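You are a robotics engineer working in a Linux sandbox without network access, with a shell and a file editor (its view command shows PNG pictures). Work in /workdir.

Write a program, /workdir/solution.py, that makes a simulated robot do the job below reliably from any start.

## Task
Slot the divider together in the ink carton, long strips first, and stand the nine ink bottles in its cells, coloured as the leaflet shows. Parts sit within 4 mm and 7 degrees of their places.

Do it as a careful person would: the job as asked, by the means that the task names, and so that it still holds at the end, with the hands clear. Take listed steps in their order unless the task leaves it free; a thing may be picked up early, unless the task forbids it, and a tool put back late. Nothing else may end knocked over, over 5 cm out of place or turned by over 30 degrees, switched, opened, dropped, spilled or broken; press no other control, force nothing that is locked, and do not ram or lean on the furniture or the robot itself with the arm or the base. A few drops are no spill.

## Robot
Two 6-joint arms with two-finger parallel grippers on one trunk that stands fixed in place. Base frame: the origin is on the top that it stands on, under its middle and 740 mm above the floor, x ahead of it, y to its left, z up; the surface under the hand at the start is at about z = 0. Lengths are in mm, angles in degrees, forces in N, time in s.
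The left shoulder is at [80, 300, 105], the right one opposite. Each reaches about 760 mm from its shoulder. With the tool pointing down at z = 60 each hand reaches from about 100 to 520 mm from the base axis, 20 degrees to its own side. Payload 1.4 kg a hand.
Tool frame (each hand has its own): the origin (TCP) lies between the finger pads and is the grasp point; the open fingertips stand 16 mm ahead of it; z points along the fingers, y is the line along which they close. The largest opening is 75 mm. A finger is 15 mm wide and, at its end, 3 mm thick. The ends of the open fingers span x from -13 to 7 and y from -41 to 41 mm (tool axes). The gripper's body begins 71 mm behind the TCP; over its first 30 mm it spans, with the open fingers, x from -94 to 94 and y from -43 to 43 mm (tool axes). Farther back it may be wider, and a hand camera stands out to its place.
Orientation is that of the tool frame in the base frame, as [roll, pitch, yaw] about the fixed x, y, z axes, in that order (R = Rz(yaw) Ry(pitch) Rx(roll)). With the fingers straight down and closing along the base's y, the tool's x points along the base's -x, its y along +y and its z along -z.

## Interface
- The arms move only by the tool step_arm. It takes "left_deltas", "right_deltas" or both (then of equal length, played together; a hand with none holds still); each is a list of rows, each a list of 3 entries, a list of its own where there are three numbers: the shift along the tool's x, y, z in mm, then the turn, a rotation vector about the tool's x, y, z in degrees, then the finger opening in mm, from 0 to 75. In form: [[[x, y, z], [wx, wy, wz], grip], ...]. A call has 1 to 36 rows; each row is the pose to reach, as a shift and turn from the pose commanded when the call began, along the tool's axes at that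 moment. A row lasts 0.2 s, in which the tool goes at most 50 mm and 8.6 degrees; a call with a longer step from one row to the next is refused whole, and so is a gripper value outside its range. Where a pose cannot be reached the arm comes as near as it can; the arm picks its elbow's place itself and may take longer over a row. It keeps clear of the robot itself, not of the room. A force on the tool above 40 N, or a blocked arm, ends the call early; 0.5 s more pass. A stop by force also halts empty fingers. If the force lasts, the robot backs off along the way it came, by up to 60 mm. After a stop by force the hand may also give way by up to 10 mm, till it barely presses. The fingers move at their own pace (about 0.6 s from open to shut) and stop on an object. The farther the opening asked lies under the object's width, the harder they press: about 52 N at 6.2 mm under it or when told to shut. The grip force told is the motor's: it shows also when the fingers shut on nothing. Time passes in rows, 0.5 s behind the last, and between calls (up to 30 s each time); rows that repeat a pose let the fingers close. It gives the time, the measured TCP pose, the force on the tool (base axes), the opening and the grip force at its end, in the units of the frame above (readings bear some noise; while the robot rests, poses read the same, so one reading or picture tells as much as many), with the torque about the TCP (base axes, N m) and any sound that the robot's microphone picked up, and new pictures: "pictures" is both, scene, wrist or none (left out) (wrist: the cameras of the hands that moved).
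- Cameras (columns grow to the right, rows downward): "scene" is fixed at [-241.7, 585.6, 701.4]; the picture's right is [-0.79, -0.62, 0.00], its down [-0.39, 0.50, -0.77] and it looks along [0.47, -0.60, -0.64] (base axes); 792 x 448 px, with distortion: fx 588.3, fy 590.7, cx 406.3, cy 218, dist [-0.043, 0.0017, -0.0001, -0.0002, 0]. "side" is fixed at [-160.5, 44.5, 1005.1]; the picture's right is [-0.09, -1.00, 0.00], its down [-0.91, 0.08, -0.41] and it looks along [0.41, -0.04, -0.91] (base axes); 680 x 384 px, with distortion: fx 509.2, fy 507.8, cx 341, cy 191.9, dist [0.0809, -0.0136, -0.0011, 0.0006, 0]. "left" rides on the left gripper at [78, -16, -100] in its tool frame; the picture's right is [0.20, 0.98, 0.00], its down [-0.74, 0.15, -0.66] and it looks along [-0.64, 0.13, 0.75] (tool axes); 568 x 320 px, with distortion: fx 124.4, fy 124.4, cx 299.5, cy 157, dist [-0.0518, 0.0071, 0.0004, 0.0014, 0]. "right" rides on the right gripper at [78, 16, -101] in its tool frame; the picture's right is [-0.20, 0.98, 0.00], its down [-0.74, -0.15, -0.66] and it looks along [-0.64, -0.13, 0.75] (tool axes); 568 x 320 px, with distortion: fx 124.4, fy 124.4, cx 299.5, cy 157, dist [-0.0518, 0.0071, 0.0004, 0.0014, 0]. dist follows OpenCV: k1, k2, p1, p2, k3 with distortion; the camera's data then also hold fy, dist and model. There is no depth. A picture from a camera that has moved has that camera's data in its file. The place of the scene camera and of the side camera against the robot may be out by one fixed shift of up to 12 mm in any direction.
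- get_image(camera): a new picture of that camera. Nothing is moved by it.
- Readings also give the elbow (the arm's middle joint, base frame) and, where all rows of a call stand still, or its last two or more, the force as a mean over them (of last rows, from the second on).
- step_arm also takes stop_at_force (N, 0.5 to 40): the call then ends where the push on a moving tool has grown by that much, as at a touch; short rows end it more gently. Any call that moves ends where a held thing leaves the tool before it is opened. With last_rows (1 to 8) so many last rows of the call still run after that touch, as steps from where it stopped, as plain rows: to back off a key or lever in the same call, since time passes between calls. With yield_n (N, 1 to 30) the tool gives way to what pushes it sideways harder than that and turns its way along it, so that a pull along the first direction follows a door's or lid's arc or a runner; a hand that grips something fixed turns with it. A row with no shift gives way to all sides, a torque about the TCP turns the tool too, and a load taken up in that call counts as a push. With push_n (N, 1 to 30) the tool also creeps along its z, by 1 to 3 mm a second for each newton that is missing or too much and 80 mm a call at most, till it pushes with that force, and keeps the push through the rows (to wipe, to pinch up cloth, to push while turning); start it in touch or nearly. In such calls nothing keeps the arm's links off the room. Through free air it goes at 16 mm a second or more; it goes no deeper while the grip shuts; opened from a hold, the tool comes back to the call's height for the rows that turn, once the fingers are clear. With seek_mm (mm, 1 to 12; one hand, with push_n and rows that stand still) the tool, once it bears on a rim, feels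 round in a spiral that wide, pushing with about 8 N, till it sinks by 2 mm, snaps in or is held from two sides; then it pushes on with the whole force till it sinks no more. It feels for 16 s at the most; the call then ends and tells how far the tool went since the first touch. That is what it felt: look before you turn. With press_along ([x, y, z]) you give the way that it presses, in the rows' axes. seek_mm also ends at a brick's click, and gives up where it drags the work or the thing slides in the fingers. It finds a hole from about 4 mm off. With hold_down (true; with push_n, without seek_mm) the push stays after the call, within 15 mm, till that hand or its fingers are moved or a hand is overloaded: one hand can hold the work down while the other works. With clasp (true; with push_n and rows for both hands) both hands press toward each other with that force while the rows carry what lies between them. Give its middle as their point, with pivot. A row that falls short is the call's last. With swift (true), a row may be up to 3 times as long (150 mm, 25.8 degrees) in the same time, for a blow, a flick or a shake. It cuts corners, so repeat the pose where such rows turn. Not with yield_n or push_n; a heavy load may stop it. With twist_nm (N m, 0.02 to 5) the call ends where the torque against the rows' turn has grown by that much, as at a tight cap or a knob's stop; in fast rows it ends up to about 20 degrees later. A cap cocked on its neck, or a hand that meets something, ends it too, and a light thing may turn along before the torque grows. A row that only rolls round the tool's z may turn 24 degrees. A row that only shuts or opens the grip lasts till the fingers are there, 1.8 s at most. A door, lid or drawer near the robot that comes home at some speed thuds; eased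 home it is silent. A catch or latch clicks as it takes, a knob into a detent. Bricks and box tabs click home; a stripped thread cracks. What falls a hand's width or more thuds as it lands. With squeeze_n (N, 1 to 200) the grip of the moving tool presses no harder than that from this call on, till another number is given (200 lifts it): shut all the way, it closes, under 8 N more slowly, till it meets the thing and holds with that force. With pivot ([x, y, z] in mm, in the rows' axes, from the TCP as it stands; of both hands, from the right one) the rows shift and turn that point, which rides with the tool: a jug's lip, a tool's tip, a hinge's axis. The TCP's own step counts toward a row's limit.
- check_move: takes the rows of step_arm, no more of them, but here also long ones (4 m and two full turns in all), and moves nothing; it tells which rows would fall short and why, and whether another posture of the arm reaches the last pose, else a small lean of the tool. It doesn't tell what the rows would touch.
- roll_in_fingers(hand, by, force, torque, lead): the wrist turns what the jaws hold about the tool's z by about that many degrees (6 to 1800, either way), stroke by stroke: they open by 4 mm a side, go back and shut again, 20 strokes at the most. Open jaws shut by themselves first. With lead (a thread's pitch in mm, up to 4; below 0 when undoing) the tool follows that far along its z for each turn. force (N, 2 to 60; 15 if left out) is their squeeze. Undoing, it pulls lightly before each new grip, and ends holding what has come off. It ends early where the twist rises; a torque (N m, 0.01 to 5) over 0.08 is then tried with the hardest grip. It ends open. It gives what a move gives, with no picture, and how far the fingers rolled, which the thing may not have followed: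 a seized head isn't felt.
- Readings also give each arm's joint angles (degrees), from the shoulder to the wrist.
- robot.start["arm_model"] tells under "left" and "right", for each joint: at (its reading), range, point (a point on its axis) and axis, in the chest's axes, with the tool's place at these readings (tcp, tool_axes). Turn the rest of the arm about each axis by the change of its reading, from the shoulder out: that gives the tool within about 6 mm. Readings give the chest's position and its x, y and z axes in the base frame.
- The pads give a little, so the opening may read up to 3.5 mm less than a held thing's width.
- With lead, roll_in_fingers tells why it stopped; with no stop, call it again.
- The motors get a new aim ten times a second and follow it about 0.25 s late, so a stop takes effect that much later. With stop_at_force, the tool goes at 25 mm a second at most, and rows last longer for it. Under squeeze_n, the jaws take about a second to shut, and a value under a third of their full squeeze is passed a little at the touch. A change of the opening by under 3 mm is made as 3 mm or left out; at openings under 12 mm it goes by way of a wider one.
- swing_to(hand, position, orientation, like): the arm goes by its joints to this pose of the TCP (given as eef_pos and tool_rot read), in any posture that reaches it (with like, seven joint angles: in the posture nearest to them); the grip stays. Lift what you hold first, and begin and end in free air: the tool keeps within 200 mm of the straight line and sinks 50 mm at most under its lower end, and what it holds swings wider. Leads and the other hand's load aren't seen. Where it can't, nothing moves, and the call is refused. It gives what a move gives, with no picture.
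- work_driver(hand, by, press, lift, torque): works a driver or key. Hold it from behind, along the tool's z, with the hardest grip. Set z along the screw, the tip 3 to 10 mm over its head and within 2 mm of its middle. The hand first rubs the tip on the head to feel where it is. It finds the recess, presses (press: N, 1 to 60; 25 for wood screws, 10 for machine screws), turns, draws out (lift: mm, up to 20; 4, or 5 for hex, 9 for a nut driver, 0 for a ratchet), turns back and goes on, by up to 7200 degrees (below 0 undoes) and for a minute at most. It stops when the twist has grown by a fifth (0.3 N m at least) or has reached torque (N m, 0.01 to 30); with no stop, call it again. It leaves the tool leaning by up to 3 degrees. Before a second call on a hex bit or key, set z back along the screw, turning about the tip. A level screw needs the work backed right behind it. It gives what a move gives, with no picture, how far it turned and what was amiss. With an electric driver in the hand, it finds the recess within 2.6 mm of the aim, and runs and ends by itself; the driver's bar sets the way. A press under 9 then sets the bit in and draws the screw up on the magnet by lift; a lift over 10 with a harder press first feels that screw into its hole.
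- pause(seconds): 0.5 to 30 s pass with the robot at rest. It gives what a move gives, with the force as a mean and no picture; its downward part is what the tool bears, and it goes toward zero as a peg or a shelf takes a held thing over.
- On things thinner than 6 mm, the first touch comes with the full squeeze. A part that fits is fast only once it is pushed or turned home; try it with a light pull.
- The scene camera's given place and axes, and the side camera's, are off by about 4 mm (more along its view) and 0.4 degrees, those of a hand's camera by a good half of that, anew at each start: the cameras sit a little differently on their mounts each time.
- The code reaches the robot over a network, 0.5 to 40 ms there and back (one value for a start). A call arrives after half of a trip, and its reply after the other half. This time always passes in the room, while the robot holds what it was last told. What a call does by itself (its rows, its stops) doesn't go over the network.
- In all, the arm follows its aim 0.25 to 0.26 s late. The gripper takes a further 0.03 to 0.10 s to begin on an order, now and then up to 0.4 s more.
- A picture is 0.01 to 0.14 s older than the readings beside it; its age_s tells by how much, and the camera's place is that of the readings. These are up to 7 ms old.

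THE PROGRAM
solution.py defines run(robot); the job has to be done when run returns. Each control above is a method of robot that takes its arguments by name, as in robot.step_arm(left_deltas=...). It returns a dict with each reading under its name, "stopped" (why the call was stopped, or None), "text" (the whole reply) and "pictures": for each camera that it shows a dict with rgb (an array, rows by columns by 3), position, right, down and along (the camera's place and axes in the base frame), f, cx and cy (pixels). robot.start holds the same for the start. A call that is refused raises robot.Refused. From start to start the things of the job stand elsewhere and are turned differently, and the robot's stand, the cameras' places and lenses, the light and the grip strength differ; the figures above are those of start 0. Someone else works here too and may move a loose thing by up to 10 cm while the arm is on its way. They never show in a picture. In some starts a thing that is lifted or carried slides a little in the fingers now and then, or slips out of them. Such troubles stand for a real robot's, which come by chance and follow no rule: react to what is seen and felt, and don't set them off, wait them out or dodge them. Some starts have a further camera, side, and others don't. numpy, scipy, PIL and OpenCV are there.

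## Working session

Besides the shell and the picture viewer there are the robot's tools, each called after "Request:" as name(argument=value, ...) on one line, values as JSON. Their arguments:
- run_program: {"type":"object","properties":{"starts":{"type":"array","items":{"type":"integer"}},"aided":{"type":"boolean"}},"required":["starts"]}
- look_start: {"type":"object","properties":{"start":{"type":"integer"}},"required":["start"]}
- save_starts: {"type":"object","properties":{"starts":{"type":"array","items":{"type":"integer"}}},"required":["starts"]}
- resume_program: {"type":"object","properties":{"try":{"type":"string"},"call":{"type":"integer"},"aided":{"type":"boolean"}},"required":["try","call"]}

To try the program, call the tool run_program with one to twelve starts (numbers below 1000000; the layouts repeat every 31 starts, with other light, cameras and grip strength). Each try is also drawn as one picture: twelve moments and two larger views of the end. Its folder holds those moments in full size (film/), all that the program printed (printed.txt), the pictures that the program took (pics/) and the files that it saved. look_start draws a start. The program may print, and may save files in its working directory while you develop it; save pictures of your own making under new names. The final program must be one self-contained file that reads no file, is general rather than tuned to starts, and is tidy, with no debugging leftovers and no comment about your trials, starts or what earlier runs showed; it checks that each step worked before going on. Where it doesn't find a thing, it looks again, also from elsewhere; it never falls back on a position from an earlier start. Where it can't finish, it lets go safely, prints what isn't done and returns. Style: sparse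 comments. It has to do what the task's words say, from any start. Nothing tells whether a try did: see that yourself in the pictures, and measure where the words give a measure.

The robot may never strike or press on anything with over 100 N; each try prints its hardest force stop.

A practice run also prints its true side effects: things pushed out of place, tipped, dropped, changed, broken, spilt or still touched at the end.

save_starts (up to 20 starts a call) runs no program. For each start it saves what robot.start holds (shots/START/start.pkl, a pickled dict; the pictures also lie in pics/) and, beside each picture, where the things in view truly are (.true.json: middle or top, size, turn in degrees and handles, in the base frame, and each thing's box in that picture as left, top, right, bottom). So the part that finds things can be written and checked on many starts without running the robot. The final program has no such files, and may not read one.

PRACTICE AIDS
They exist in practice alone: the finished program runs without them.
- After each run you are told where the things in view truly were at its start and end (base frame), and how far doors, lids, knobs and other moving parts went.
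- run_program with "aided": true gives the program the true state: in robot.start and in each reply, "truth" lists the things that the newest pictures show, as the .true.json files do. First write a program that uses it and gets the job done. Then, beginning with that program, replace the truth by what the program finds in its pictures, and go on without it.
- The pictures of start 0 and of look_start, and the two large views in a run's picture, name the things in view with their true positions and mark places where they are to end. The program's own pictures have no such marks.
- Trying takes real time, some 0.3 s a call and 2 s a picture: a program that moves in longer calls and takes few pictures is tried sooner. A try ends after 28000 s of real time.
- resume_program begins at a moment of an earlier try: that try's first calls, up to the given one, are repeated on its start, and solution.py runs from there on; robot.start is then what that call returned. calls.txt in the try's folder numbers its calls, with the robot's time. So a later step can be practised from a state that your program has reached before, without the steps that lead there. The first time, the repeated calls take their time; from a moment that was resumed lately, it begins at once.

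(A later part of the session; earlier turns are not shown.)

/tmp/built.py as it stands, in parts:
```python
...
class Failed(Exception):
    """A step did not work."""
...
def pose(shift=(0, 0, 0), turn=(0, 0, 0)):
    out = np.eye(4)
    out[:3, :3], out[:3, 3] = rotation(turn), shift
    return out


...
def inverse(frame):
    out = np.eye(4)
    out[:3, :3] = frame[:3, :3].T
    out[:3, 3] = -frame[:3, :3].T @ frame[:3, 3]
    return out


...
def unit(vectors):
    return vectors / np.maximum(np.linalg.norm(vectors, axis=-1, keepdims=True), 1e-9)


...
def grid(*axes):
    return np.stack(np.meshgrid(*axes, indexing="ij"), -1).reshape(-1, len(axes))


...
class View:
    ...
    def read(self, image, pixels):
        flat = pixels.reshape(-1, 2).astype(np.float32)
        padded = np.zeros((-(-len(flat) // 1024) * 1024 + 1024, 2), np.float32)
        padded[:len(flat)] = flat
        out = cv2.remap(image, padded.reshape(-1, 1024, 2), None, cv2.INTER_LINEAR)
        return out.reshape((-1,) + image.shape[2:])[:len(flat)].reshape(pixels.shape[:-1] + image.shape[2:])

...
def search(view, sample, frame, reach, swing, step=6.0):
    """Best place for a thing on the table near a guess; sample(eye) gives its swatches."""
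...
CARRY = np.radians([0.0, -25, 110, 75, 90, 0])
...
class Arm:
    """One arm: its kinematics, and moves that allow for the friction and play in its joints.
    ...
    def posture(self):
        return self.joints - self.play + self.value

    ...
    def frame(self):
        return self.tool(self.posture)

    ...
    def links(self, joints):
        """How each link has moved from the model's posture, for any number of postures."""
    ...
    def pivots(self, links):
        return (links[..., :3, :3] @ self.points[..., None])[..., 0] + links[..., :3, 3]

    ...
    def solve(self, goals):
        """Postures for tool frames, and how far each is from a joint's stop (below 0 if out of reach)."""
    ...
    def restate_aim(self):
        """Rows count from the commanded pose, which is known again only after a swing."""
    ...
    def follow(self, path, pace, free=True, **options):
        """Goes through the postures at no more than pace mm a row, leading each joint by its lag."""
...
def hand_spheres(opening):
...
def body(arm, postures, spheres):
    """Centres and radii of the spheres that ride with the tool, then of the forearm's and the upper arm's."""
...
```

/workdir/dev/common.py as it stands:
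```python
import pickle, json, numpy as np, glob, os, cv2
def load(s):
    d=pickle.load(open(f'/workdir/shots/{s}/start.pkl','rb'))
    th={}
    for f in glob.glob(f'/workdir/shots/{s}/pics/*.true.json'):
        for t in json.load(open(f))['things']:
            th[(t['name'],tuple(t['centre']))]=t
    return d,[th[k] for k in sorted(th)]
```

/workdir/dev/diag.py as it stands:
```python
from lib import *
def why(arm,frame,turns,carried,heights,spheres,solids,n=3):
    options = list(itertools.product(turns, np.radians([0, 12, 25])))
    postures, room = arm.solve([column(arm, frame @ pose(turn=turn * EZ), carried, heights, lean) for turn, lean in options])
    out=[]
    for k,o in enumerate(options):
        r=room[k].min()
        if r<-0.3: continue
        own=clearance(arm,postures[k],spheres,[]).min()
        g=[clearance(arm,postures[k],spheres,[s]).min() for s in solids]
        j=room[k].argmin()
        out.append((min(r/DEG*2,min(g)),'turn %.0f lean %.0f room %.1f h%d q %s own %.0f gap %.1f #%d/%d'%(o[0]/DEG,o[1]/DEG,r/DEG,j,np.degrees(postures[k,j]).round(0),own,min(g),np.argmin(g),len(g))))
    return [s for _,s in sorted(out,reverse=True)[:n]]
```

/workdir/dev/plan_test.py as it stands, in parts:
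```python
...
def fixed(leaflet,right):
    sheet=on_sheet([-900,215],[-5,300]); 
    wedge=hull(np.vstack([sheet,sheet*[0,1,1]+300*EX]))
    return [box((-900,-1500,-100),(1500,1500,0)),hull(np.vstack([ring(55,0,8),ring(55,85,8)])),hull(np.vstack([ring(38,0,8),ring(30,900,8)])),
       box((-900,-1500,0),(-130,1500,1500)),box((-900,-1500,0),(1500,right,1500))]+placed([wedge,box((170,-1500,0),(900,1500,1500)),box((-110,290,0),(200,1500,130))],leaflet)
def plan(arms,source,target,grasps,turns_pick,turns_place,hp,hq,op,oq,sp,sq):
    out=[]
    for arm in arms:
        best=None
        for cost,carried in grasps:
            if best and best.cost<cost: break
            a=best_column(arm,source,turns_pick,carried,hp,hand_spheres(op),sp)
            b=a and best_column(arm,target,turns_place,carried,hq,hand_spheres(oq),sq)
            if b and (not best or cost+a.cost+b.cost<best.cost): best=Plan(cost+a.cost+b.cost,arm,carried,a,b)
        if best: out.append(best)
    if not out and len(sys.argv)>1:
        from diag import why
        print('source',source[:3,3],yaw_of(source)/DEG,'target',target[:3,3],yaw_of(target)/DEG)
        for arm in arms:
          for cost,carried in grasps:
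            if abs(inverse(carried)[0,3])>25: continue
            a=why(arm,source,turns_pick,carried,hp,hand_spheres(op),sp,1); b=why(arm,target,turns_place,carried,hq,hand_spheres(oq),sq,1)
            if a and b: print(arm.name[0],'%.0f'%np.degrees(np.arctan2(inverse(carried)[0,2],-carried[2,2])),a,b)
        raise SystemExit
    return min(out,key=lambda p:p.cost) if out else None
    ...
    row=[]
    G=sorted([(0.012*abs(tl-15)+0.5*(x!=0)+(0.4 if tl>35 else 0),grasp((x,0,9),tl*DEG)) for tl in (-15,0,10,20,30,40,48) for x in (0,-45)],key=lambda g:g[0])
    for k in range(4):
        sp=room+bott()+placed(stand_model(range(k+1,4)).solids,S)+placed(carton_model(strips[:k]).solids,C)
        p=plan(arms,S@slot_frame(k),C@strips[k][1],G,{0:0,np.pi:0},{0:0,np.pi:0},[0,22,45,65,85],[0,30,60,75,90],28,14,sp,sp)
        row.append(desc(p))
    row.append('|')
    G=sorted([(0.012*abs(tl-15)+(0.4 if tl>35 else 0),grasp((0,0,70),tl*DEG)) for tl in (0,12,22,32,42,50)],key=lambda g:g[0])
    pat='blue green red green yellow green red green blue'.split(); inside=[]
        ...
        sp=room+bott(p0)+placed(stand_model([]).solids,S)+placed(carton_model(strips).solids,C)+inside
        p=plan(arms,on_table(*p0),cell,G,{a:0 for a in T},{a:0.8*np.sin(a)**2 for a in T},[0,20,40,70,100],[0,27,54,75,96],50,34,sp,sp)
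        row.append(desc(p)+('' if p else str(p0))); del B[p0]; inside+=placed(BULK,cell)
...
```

```bash
cd /workdir/dev; cat > z.py <<'E'
from lib import *
import pickle,re,types
from common import load
d,t=load(20); arm=Arm(types.SimpleNamespace(start=d),'left'); sp=hand_spheres(50)
L=pickle.load(open('../runs/012_start20/log.pkl','rb'))
rows=[]
for q,own,g,txt in L:
    c,r=body(arm,q,sp); h=c[:len(sp)]; piv=arm.pivots(arm.links(q))
    up=np.linspace(piv[1],piv[2],30); du=np.linalg.norm(h[:,None]-up,axis=-1).min(1)-sp[:,3]
    base=np.array([[60,300,z] for z in range(0,110,5)]); db=np.linalg.norm(h[:,None]-base,axis=-1).min(1)-sp[:,3]
    dp=np.hypot(c[:,0],c[:,1])-r
    m=re.search(r'short by ([\d.]+) mm',txt)
    rows.append((float(m.group(1)) if m and 'body' in txt else 0,du.min(),du.argmin(),db.min(),db.argmin(),h[db.argmin(),2],dp.min(),dp.argmin(),c[dp.argmin(),2],*np.degrees(q)))
R=np.array(rows); np.set_printoptions(precision=0); print(len(sp))
F=R[R[:,0]>0]; print(F[np.argsort(F[:,6])])
O=R[R[:,0]==0]; print('ok up',O[np.argsort(O[:,1])[:6]]); print('ok base',O[np.argsort(O[:,3])[:6]]); print('ok pole',O[np.argsort(O[:,6])[:8]])
E
python3 z.py
```

```text
60
[[   8.  102.   58.  126.   58.  192.    4.   20.  219.   91.  -20.  120.   52.   82.  -15.]
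 [  13.  179.   38.  199.   38.  137.    7.   19.  161.  115.   -5.  117.   68.  118.   91.]
 [  27.  112.   58.  256.   58.  213.    9.   64.  308.   92.   34.   75.   86.   90.   -0.]
 [  25.   88.   58.  170.   58.  262.    9.   60.  324.  111.   -7.  104.   79.   89.  -17.]
 [  10.  177.   17.  213.   17.  183.   10.   38.  183.  118.    2.  106.   81.  109.  -64.]
 [  24.   80.   59.   99.   59.  164.   11.   20.  195.  103.  -24.  129.   46.   98.   13.]
 [  19.  205.   38.  242.   38.  185.   11.   57.  234.   84.    2.  100.   77.   94.   73.]
 [   6.  102.   58.  121.   58.  152.   12.   20.  193.   88.  -20.  129.   38.   86.   -6.]
 [  15.   95.   59.  112.   59.  138.   14.   20.  178.  112.  -24.  133.   48.  115.   45.]
 [  43.  174.   41.  194.   41.  108.   16.   14.  113.   84.   -4.  123.   61.   76.   89.]
 [   4.  132.   58.  184.   58.  192.   25.   18.  148.   88.    8.  103.   61.   88.  -10.]
 [  16.  167.   38.  188.   38.  122.   30.   17.  122.   82.   -0.  120.   65.   81.   63.]
 [  52.  128.   58.  177.   17.  130.   39.   39.  123.  119.    2.  117.   71.  100.  -45.]
 [  53.  129.   58.  165.   58.  221.   42.   60.  286.  116.  -13.  118.   72.   86.  -51.]
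 [  18.   25.   58.   46.   58.  164.   73.   67.  248.  -66.  -57.  138.   71.   70.  -33.]
 [  13.   35.   58.   62.   58.  176.  105.   67.  270.  -57.  -51.  137.   74.   75.  -35.]
 [  32.   34.   38.   53.   38.  113.  112.   58.  148.   59.  -40.  144.   77.  105.   93.]
 [  13.   53.   38.   73.   38.  108.  118.   58.  153.   48.  -34.  143.   68.  100.   73.]
 [  27.   32.   32.   51.   32.  117.  125.   67.  306.  -60.  -41.  138.   80.   93.   49.]
 [  10.   26.   58.   39.   58.  146.  126.   67.  292.  -53.  -45.  146.   66.   81.  -33.]
 [  13.   22.   38.   38.   38.  125.  131.   58.  171.   41.  -46.  143.   82.  100.   82.]
 [   6.   25.   58.   63.   58.  179.  135.   20.  115.   64.  -19.  134.   65.   90.  -12.]
 [  20.   41.   11.   60.   11.  121.  140.   60.  261.   72.  -35.  136.   80.   91.  -44.]
 [   6.   24.   58.   52.   58.  166.  146.   60.  217.   68.  -33.  145.   68.   90.  -27.]
 [  25.   31.   17.   46.   17.  121.  146.   67.  270.  -42.  -51.  145.   75.   67.  -63.]
 [  27.   34.   38.   53.   38.  117.  147.   67.  317.  -52.  -37.  143.   74.   90.   58.]
 [  15.   42.    8.   60.    8.  125.  154.   67.  290.  -42.  -45.  134.   82.   80.  -46.]
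 [  21.   42.   38.   61.   38.  123.  157.   58.  181.   42.  -36.  141.   73.   92.   51.]
 [  22.   43.   38.   60.   38.  122.  166.   58.  202.   11.  -30.  141.   75.   81.   53.]
 [   3.   29.   17.   49.   17.  107.  175.   41.  140.   37.  -38.  145.   81.   64. -106.]
 [  14.   47.   32.   66.   35.  132.  186.   58.  202.    3.  -37.  136.   79.   93.   55.]
 [   9.   21.   59.   37.   57.  151.  186.   60.  257.   64.  -56.  146.   72.  103.   33.]
 [   4.   52.   23.   71.   23.  114.  187.   58.  223.    9.  -39.  130.   83.   95.   41.]
 [   6.   27.   38.   42.   38.  127.  194.   67.  336.  -36.  -29.  142.   81.   78.   41.]
 [  18.   10.   59.   60.   21.   46.  197.   18.  105.   47.  -24.  141.   73.   87.   18.]
 [   5.   30.   12.   47.   14.  130.  199.   60.  252.   50.  -40.  139.   84.   94.  -59.]
 [  12.   25.   58.   40.   57.  154.  210.   20.  163.   24.  -59.  144.   74.   74.  -36.]
 [  29.   38.   38.   55.   38.  102.  217.   59.  103.    8.  -41.  147.   75.  123.   92.]
 [  23.   41.   38.   59.   38.  124.  224.   58.  211.  -16.  -25.  140.   77.   79.   41.]
 [  18.   19.   58.   46.   58.  165.  225.   67.  337.  -18.  -28.  138.   61.   87.  -16.]
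 [   3.   58.   17.   78.   17.  109.  233.   67.  357.  -21.  -17.  139.   71.  100.  -38.]
 [  13.   13.   59.   74.   57.  196.  234.   17.  144.   33.  -33.  135.   76.   90.    3.]
 [  11.   50.   18.   69.   18.  115.  240.   20.  134.   11.  -32.  143.   76.   67. -108.]
 [  11.   17.   58.   81.    2.  101.  251.   66.  331.   -4.  -33.  132.   80.   90.  -10.]
 [   6.   55.   17.   73.   17.  140.  252.   69.  233.   -2.  -36.  136.   81.   70.  -93.]
 [   4.   30.   58.   46.   58.  162.  253.   62.  341.   25.  -43.  137.   54.   85.   -8.]
 [  14.   32.   58.   66.   58.  183.  255.   65.  316.   -0.  -41.  138.   73.   84.  -30.]
 [   4.   25.   58.   81.   58.  194.  259.   67.  367.    3.   -8.  134.   72.   96.  -17.]
 [   5.   45.   58.   69.    8.  116.  261.   64.  332.   14.  -39.  134.   79.   86.  -33.]]
ok up [[  0.  10.  59.  49.  59. 173. 224.  58. 173.   3. -41. 140.  69.  94.  20.]
 [  0.  10.  59.  60.  59. 185. 240.  67. 353. -12. -20. 137.  69.  89.  10.]
 [  0.  12.  59.  57.  59. 181. 195.  60. 292.  54. -49. 137.  72.  97.  18.]
 [  0.  16.  59.  51.  59. 178. 157.  67. 318. -48. -36. 137.  65.  93.  13.]
 [  0.  20.  59.  37.  59. 139. 220.  58. 139.  28. -30. 141.  51.  96.  16.]
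 [  0.  22.  59.  64.  21.  96. 230.  67. 357. -26. -17. 129.  86.  87.   9.]]
ok base [[  0.  26.  59.  37.  59. 141. 148.  60. 242.  68. -40. 145.  60. 100.  32.]
 [  0.  20.  59.  37.  59. 139. 220.  58. 139.  28. -30. 141.  51.  96.  16.]
 [  0.  22.  59.  39.  59. 148. 155.  67. 323. -51. -34. 140.  53.  97.  16.]
 [  0.  36.  59.  40.  59. 129. 193.  58. 129.  50. -47. 147.  63. 106.  41.]
 [  0.  30.  59.  43.  59. 148. 188.  60. 249.  54. -44. 144.  65. 100.  35.]
 [  0.  33.  59.  43.  59. 143. 192.  58. 143.  31. -39. 143.  59. 102.  34.]]
ok pole [[  0. 124.  58. 151.  17. 126.   4.  60. 235.  98.  -9. 126.  67.  94. -51.]
 [  0. 138.  59. 263.  59. 237.   4.  57. 224.  87.  25.  77.  81.  88.  30.]
 [  0. 201.  59. 246.  38. 167.   5.  58. 231.  70.   6. 100.  74.  89.  66.]
 [  0. 102.  58. 135.  58. 199.   9.  20. 186.  87. -12. 117.  60.  83. -23.]
 [  0. 101.  58. 127.  58. 186.  11.  60. 280.  94. -14. 122.  59.  81. -33.]
 [  0. 160.  40. 189.  34. 184.  12.  60. 325. 101. -13. 108.  85.  95.  97.]
 [  0. 162.  38. 187.  21. 135.  13.  60. 320.  96. -12. 108.  85. 107.  94.]
 [  0. 196.  59. 251.  38. 207.  13.  61. 365.  90.   1.  95.  79. 101.  67.]]
```

```bash
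cd /workdir/dev; cat > src/06_plan.py <<'E'

# ---------------------------------------------------------------- planning

Column = namedtuple("Column", "cost turn lean")
Plan = namedtuple("Plan", "cost arm carried pick place")
# How the top of a lift may give way toward the arm: the angle, and the height that it pivots about.
LEANS = [(0, 0), (12 * DEG, 0), (25 * DEG, 0), (20 * DEG, 170)]
NO_LOAD = np.zeros((0, 4))


def hand_spheres(arm, opening):
    """The hand as spheres (x, y, z, radius) in the tool frame."""
    rows = [(x, side * (opening + thick) / 2, z, thick / 2) for side in (-1, 1) for z, thick, xs in [
        (14, 4, (5, -3)), (6, 4, (5, -4, -11)), (-3, 5, (4, -7, -18)), (-13, 7, (4, -11, -26)),
        (-25, 12, (1, -19, -38)), (-38, 17, (-1, -25, -50)), (-52, 24, (-5, -30, -55, -78))] for x in xs]
    rows += [(x, y, -77, 15) for x in (-81, -56, -31, -7) for y in (-29, 0, 29)]
    rows += [(-45, 0, -110, 35), (-45, 0, -160, 48), (15, 0, -100, 22), (52, 0, -105, 22)]
    return np.array(rows + [(91, 19 * np.sign(arm.mount[1, 3]), -115, 24)], float)


def body(arm, postures, spheres):
    """Centres and radii of the spheres that ride with the tool, then of the forearm's and the upper arm's."""
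    links = arm.links(postures)
    tool, pivots = links[..., 5, :, :] @ arm.tcp, arm.pivots(links)
    hand = spheres[:, :3] @ tool[..., :3, :3].swapaxes(-1, -2) + tool[..., None, :3, 3]
    limbs = [np.linspace(pivots[..., k, :], pivots[..., k - 1, :], count, endpoint=False, axis=-2)
             for k, count in [(4, 2), (3, 5), (2, 7)]]
    return np.concatenate([hand] + limbs, -2), np.r_[spheres[:, 3], np.full(14, 45.0)]


def gap_to(solids, centres, radii):
    """The least gap between a set of spheres and the solids."""
    low, high = centres.reshape(-1, 3).min(0), centres.reshape(-1, 3).max(0)
    corners, gap = grid(*zip(low, high)), np.full(centres.shape[:-2], 60.0)
    for solid in solids:
        normals, offsets = solid.planes[:, :3].T, solid.planes[:, 3]
        if (corners @ normals + offsets).min(0).max() < 80:
            gap = np.minimum(gap, ((centres @ normals + offsets).max(-1) - radii).min(-1))
    return gap


def clearance(arm, postures, spheres, solids):
    """The least gap to the solids, to the arm's own upper part and to its foot, for each posture."""
    centres, radii = body(arm, postures, spheres)
    hand, upper = centres[..., :len(spheres), None, :], centres[..., None, -7:, :]
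    foot = arm.points[0] * [1, 1, 0] + np.outer([20, 60, 100], EZ)
    own = np.minimum(np.linalg.norm(hand - upper, axis=-1).min(-1) - 44,
                     np.linalg.norm(hand - foot, axis=-1).min(-1) - 76)
    return np.minimum((own - spheres[:, 3]).min(-1), gap_to(solids, centres, radii))


def grasp(point, tilt):
    """A thing's frame in the tool's, if the fingers meet that point of it, swung toward its x by tilt."""
    return inverse(pose(point, (0, np.pi - tilt, 0)) @ pose((-1, 0, -8)))


def column(arm, frame, heights, lean):
    """A thing's frames as it is lifted straight up; above the third height it leans toward the arm."""
    outward = unit((frame[:3, 3] - arm.points[0]) * [1, 1, 0])
    pivot, frames = frame[:3, 3] + lean[1] * EZ, []
    for height in heights:
        angle = lean[0] * max(height - heights[2], 0) / (heights[-1] - heights[2])
        frames.append(pose(pivot + height * EZ, np.cross(outward, EZ) * angle) @ pose(-pivot) @ frame)
    return np.array(frames)


def best_column(arm, frame, turns, carried, heights, opening, load, solids):
    """The best way round to hold a thing at its frame; turns maps each allowed turn to its cost."""
    options = list(itertools.product(turns, LEANS))
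    frames = np.array([column(arm, frame @ pose(turn=turn * EZ), heights, lean) for turn, lean in options])
    postures, room = arm.solve(frames @ inverse(carried))
    room = np.minimum(room[:, :3].min(1) - 1.5 * DEG, room.min(1))
    usable = np.flatnonzero(room > 1 * DEG)
    if not len(usable):
        return None
    gaps = clearance(arm, postures[usable], hand_spheres(arm, opening), solids).min(1)
    upper = frames[usable, 3:]
    centres = load[:, :3] @ upper[..., :3, :3].swapaxes(-1, -2) + upper[..., None, :3, 3]
    gaps = np.minimum(gaps, gap_to(solids, centres, load[:, 3]).min(1) + 3)
    costs = np.array([turns[turn] + 1.5 * lean[0] + lean[1] / 300 for turn, lean in options])[usable]
    costs += abs(postures[usable, 0, 4:] - CARRY[4:]) @ [1.0, 0.25]
    costs += 3 * np.exp(-room[usable] / (3 * DEG)) + 5 * np.exp(-np.maximum(gaps, 0) / 4)
    best = np.where(gaps > 1, costs, np.inf).argmin()
    stretch = max(np.linalg.norm((frame[:3, 3] - arm.points[0])[:2]) - 400, 0) / 200
    return Column(costs[best] + stretch, *options[usable[best]]) if gaps[best] > 1 else None


def route(arm, goal, spheres, solids):
    """Postures that lead to the goal, drawing in and up on the way as far as is needed."""
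    def drawn(posture, share):
        return posture + share * (CARRY - posture) * [0, 1, 1, 1, 1, 0]

    start, options = arm.posture, []
    for first, second, late in itertools.product((0, 0.3, 0.6, 1), (0, 0.3, 0.6, 1), (0, 1)):
        path = np.array([start, drawn(start, first), drawn(goal, second), goal])
        if late:
            path[1:3, 5] = 0
        dense = np.concatenate([np.linspace(a, b, n) for a, b, n in zip(path, path[1:], (8, 20, 8))])
        gaps = clearance(arm, dense, spheres, solids)
        length = abs(np.diff(path, axis=0)).max(1).sum()
        options.append((np.mean(np.exp(-np.maximum(gaps, -30) / 10)) + 0.02 * length, gaps.min(), gaps[0], path[1:]))
    _, least, first, path = min(options, key=lambda option: option[0])
    if least < min(first, 2.0) - 0.5:
        raise Failed("no clear way for the %s arm" % arm.name)
    return path
E
python3 - <<'E'
s=open('plan_test.py').read()
s=s.replace(",box((-110,290,0),(200,1500,130))]","]")
s=s.replace("op,oq,sp,sq):","op,oq,sp,sq,load):").replace("hp,hand_spheres(op),sp)","hp,op,load,sp)").replace("hq,hand_spheres(oq),sq)\n","hq,oq,load,sq)\n")
s=s.replace("hand_spheres(op)","hand_spheres(arm,op)").replace("hand_spheres(oq)","hand_spheres(arm,oq)")
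s=s.replace("28,14,sp,sp)","28,14,sp,sp,np.array([(x,0,-17,4) for x in np.linspace(-73,73,7)]))").replace("50,34,sp,sp)","50,34,sp,sp,np.array([(12*np.cos(a),12*np.sin(a),7,8) for a in np.arange(8)*np.pi/4]))")
s=s.replace("grasp((x,0,9),tl*DEG)) for tl in (-15,0,10,20,30,40,48) for x in (0,-45)","grasp((x-5+tl/4,0,13),tl*DEG)) for tl in (-25,-12,0,10,20,30,40,48) for x in (0,-48,48)")
s=s.replace("(0,12,22,32,42,50)","(-12,0,12,22,32,42,50)").replace("[0,20,40,70,100]","[0,20,40,66,92]").replace("[0,27,54,75,96]","[0,27,54,73,92]")
open('plan_test.py','w').write(s)
s=open('diag.py').read()
s=s.replace("np.radians([0, 12, 25])","LEANS").replace("column(arm, frame @ pose(turn=turn * EZ), carried, heights, lean)","column(arm, frame @ pose(turn=turn * EZ), heights, lean)@inverse(carried)").replace("o[1]/DEG","o[1][0]/DEG")
open('diag.py','w').write(s)
E
timeout 570 python3 plan_test.py
```

```text
0 l10/1.1 l10/1.1 l20/2.3 l20/2.4 | r32/1.1 l12/0.7 r22/0.8 r32/1.3 r22/1.1 r22/1.6 r12/6.0 r22/0.7 r22/0.7 16s
1 l10/2.3 l 0/1.5 l20/2.1 l20/2.2 | r12/0.6 r22/0.5 l32/2.1 r12/1.2 r22/0.8 r22/1.3 r12/1.0 r22/0.7 r12/2.1 15s
2 r 0/1.1 r 0/1.3 r20/1.9 r20/2.0 | r12/2.4 r22/1.1 r22/1.3 r22/1.0 r32/1.9 r22/1.3 r22/1.0 r12/1.2 r22/1.2 14s
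3 r10/0.9 r10/0.9 r20/1.7 r20/1.8 | r12/1.5 r12/0.8 r12/0.9 r22/1.1 r22/1.3 r12/1.1 r22/1.1 r42/2.9 r22/1.2 15s
4 r10/0.9 r10/1.1 r20/1.6 r20/1.6 | r22/1.7 r22/1.3 r 0/4.2 r22/1.0 r22/1.2 r22/1.1 r22/1.1 r12/1.3 r32/1.8 14s
5 r10/1.2 r10/1.6 r20/1.7 r20/2.1 | r22/1.2 r22/1.2 r22/1.4 r22/1.5 r22/1.2 r22/1.1 r22/1.1 r50/3.3 r12/1.8 15s
6 l 0/1.0 l 0/1.1 l20/2.1 l20/2.2 | l12/1.7 l12/0.9 r42/2.6 l22/1.1 l32/1.8 r32/1.5 r42/2.5 l32/1.9 l22/1.1 16s
7 r10*/1.6 r10*/2.3 r20/2.9 r20/2.7 | r 0/4.5 r12/1.1 r12/0.3 r 0/3.5 r32/2.7 r12/1.4 r22/2.5 r22/1.4 r12/0.8 13s
8 r10/1.0 r10/1.3 r20/1.9 r30/1.9 | r12/1.1 r22/1.0 r12/1.7 r22/1.1 r22/1.3 r22/1.1 r32/1.6 r22/1.1 r22/1.1 15s
9 l 0/1.6 l10/1.3 l 0/2.5 l20/2.7 | r22/1.3 r22/0.6 l22/0.6 l12/1.2 r22/0.9 r22/0.9 r22/1.4 r22/0.8 r22/0.8 17s
10 r10/1.1 r10/1.3 r20/1.9 r20/2.2 | r 0/2.6 r22/1.2 r12/1.1 r22/1.0 r22/1.2 r22/1.4 r22/1.3 r12/1.3 r12/1.2 15s
11 l 0*/2.8 l10/0.9 l20/2.2 l20/2.3 | l12/0.7 l22/0.7 l22/0.8 r22/1.5 r22/0.8 r22/1.9 l42/2.9 r22/0.7 r12/0.8 16s
12 r10/1.1 r10/1.5 r20/2.3 r30/2.4 | r22/1.1 r22/0.9 r12/1.5 r32/1.1 r32/1.7 r22/1.2 r22/1.2 r32/1.6 r22/1.1 15s
13 r10/1.3 r10/1.1 r20/1.6 r20/1.6 | r12/1.0 r22/1.1 r12/1.0 r12/1.8 r32/2.4 r12/1.6 r50/5.2 r32/1.7 r22/2.1 13s
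14 l20/0.8 l20/1.0 l20/2.7 r30*/3.6 | l22/1.2 l22/0.8 r12/1.7 r22/1.0 r22/1.0 r22/1.3 r22/0.9 r22/1.0 r22/1.1 18s
15 l10/1.0 l10/1.0 l20/2.1 l20/2.2 | r22/0.9 l22/1.0 l12/0.7 l22/1.1 r22/1.2 l12/1.1 l22/1.9 r22/1.1 r22/1.3 18s
16 r10/1.2 r10/1.5 r20/2.7 r30*/4.8 | r22/1.1 r22/0.9 r22/1.3 r12/2.1 r22/1.2 r22/1.1 r12/1.3 r32/1.3 r 0/3.3 14s
17 r10/0.8 r10/0.9 r20/1.7 r20/1.6 | r 0/2.8 r22/1.0 r22/1.1 r22/1.1 r32/1.6 r12/1.4 r32/1.0 r12/1.5 r22/1.2 14s
18 l20/1.3 r20/1.1 r20/2.4 r20/2.9 | r32/1.3 r22/0.7 r12/0.9 r12/0.9 r12/2.5 l50/4.5 r22/0.7 r12/1.4 l32/1.9 16s
19 r10/1.2 r10/1.6 r20/2.6 r30/3.2 | r22/1.0 r22/1.2 r22/1.1 r22/1.2 r22/1.4 r12/1.2 r22/1.2 r22/1.1 r22/1.2 15s
20 l10*/1.9 l 0/0.9 l20/2.2 l20/2.3 | l22/0.5 l22/0.6 l22/0.9 l22/0.8 r32/1.9 l22/1.8 r32/2.9 l32/2.7 r32/2.3 15s
21 r10/0.9 r10/1.1 r30/1.4 r30/1.4 | r22/1.5 r22/1.1 r22/1.1 r22/1.4 r22/1.4 r22/1.1 r32/1.5 r32/1.6 r22/1.1 14s
22 l10/0.8 l10/0.9 l20/2.5 l20/2.5 | r32/1.8 l22/1.1 l22/0.8 l22/1.0 l22/0.8 l12/0.9 l32/1.3 l22/0.8 l32/2.3 18s
23 l10/1.2 l10/1.5 l20/2.3 l20/2.3 | r22/1.0 r12/1.2 r12/1.0 r22/1.0 r22/1.0 l12/1.3 r12/1.5 r22/1.1 r22/1.3 19s
24 r10/0.8 r10/0.9 r20/1.6 r20/1.6 | r22/1.0 r22/1.0 r12/1.5 r32/1.1 r22/1.5 r22/1.5 r22/1.2 r12/1.2 r32/2.3 14s
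25 r20/1.2 r10/0.8 r30/1.3 r30/1.5 | r22/1.0 r22/0.9 l50/3.4 r12/1.5 r32/1.7 r22/1.2 r22/1.2 r22/1.3 r42/3.6 13s
26 r10/0.5 r10/0.6 r 0/2.8 r 0/2.7 | r22/0.3 r12/0.6 r22/0.3 r22/0.8 r22/0.6 r12/1.4 r22/0.6 r50/2.8 r50/2.6 10s
27 r10/1.0 r10/1.1 r20/1.8 r20/2.2 | r32/2.5 r12/1.3 r22/0.9 r22/1.2 r22/1.1 r12/1.2 r22/1.1 r22/1.2 r22/1.5 15s
28 r10/0.8 r10/0.9 r20/3.0 r20/2.8 | r22/0.7 r22/0.5 r22/0.3 r22/0.9 r22/0.9 r32/1.4 r22/0.8 r 0/4.3 r22/0.9 12s
29 l 0/1.1 l10/1.1 l 0/2.5 l20/2.8 | r22/0.9 l22/0.6 r22/0.5 l22/1.0 r22/0.8 r32/1.7 r22/1.1 r22/0.8 r32/1.6 16s
30 l10/1.0 l10/0.9 l20/2.1 l20/2.2 | l22/1.0 r22/0.9 r22/0.9 l22/1.0 r22/1.1 r22/1.2 l32/2.0 r22/1.6 r12/2.0 16s
```

```bash
cd /workdir; cat > solution.py <<'E'
import sys
sys.path.insert(0,'/workdir/dev')
from lib import *
import pickle
def run(robot):
    arms={h:Arm(robot,h) for h in ('left','right')}; log=[]; err=[]
    def go(arm,q):
        mid=arm.posture.copy(); mid[1:5]=CARRY[1:5]
        arm.follow([mid,q],35.); err.append(np.degrees(arm.posture-q))
    def snap(name):
        p=robot.get_image(camera=name)['pictures'][name]
        log.append((name,{h:(a.joints.copy(),a.play.copy(),a.opening) for h,a in arms.items()},p))
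    def post(j1,j6=0,far=False):
        return np.radians([j1,-12,85,75,90,j6]) if far else CARRY+np.radians([j1,0,0,0,0,j6])
    for h,a in arms.items():
        a.restate_aim(); go(a,post(-25))
    for c in robot.start['pictures']:
        if c not in arms: snap(c)
    for h,a in arms.items():
        snap(h)
        for q in (post(25),post(70),post(50,70,True),post(10,-70,True),post(0,70,True)):
            go(a,q); snap(h)
        go(a,post(-25))
    print(np.abs(err).mean(0),np.degrees(arms['right'].lag).T)
    pickle.dump((robot.start,log),open('log.pkl','wb'))
E
cd dev; python3 - <<'E'
from lib import *
from common import load
import types
d,t=load(0); a=Arm(types.SimpleNamespace(start=d),'right')
for q in ([-25,-25,110,75,90,0],[70,-25,110,75,90,0],[50,-12,85,75,90,70],[10,-12,85,75,90,-70],[0,-12,85,75,90,70]):
    c,r=body(a,np.radians(q),hand_spheres(a,75)); print(q,a.tool(np.radians(q))[:3,3],(a.tool(np.radians(q))@a.mount)[:3,3],(c-r[:,None]).min(0),(c+r[:,None]).max(0),(np.hypot(c[:,0],c[:,1])-r).min())
E
```

```text
[-25, -25, 110, 75, 90, 0] [ 230.43 -379.39  184.57] [ 139.06 -319.61  252.84] [ -68.04 -459.71   94.19] [ 313.65 -216.27  470.39] 217.2805928708314
[70, -25, 110, 75, 90, 0] [ 124.23 -123.3   184.57] [  72.65 -219.53  252.84] [ -16.35 -431.1    94.19] [201.73 -42.22 470.39] 98.86005830825144
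[50, -12, 85, 75, 90, 70] [218.81 -46.29 280.57] [117.4  -44.56 359.9 ] [  -7.47 -371.75   96.9 ] [296.18  -3.9  537.25] 86.41263407438908
[10, -12, 85, 75, 90, -70] [ 359.01 -289.27  280.5 ] [ 283.52 -371.79  344.32] [ -19.4  -408.89   96.9 ] [ 402.03 -196.13  537.25] 260.85983610767886
[0, -12, 85, 75, 90, 70] [ 356.44 -258.58  280.57] [ 292.57 -179.78  359.9 ] [ -19.93 -360.81   96.9 ] [ 402.95 -142.57  537.25] 256.03077360846174
```

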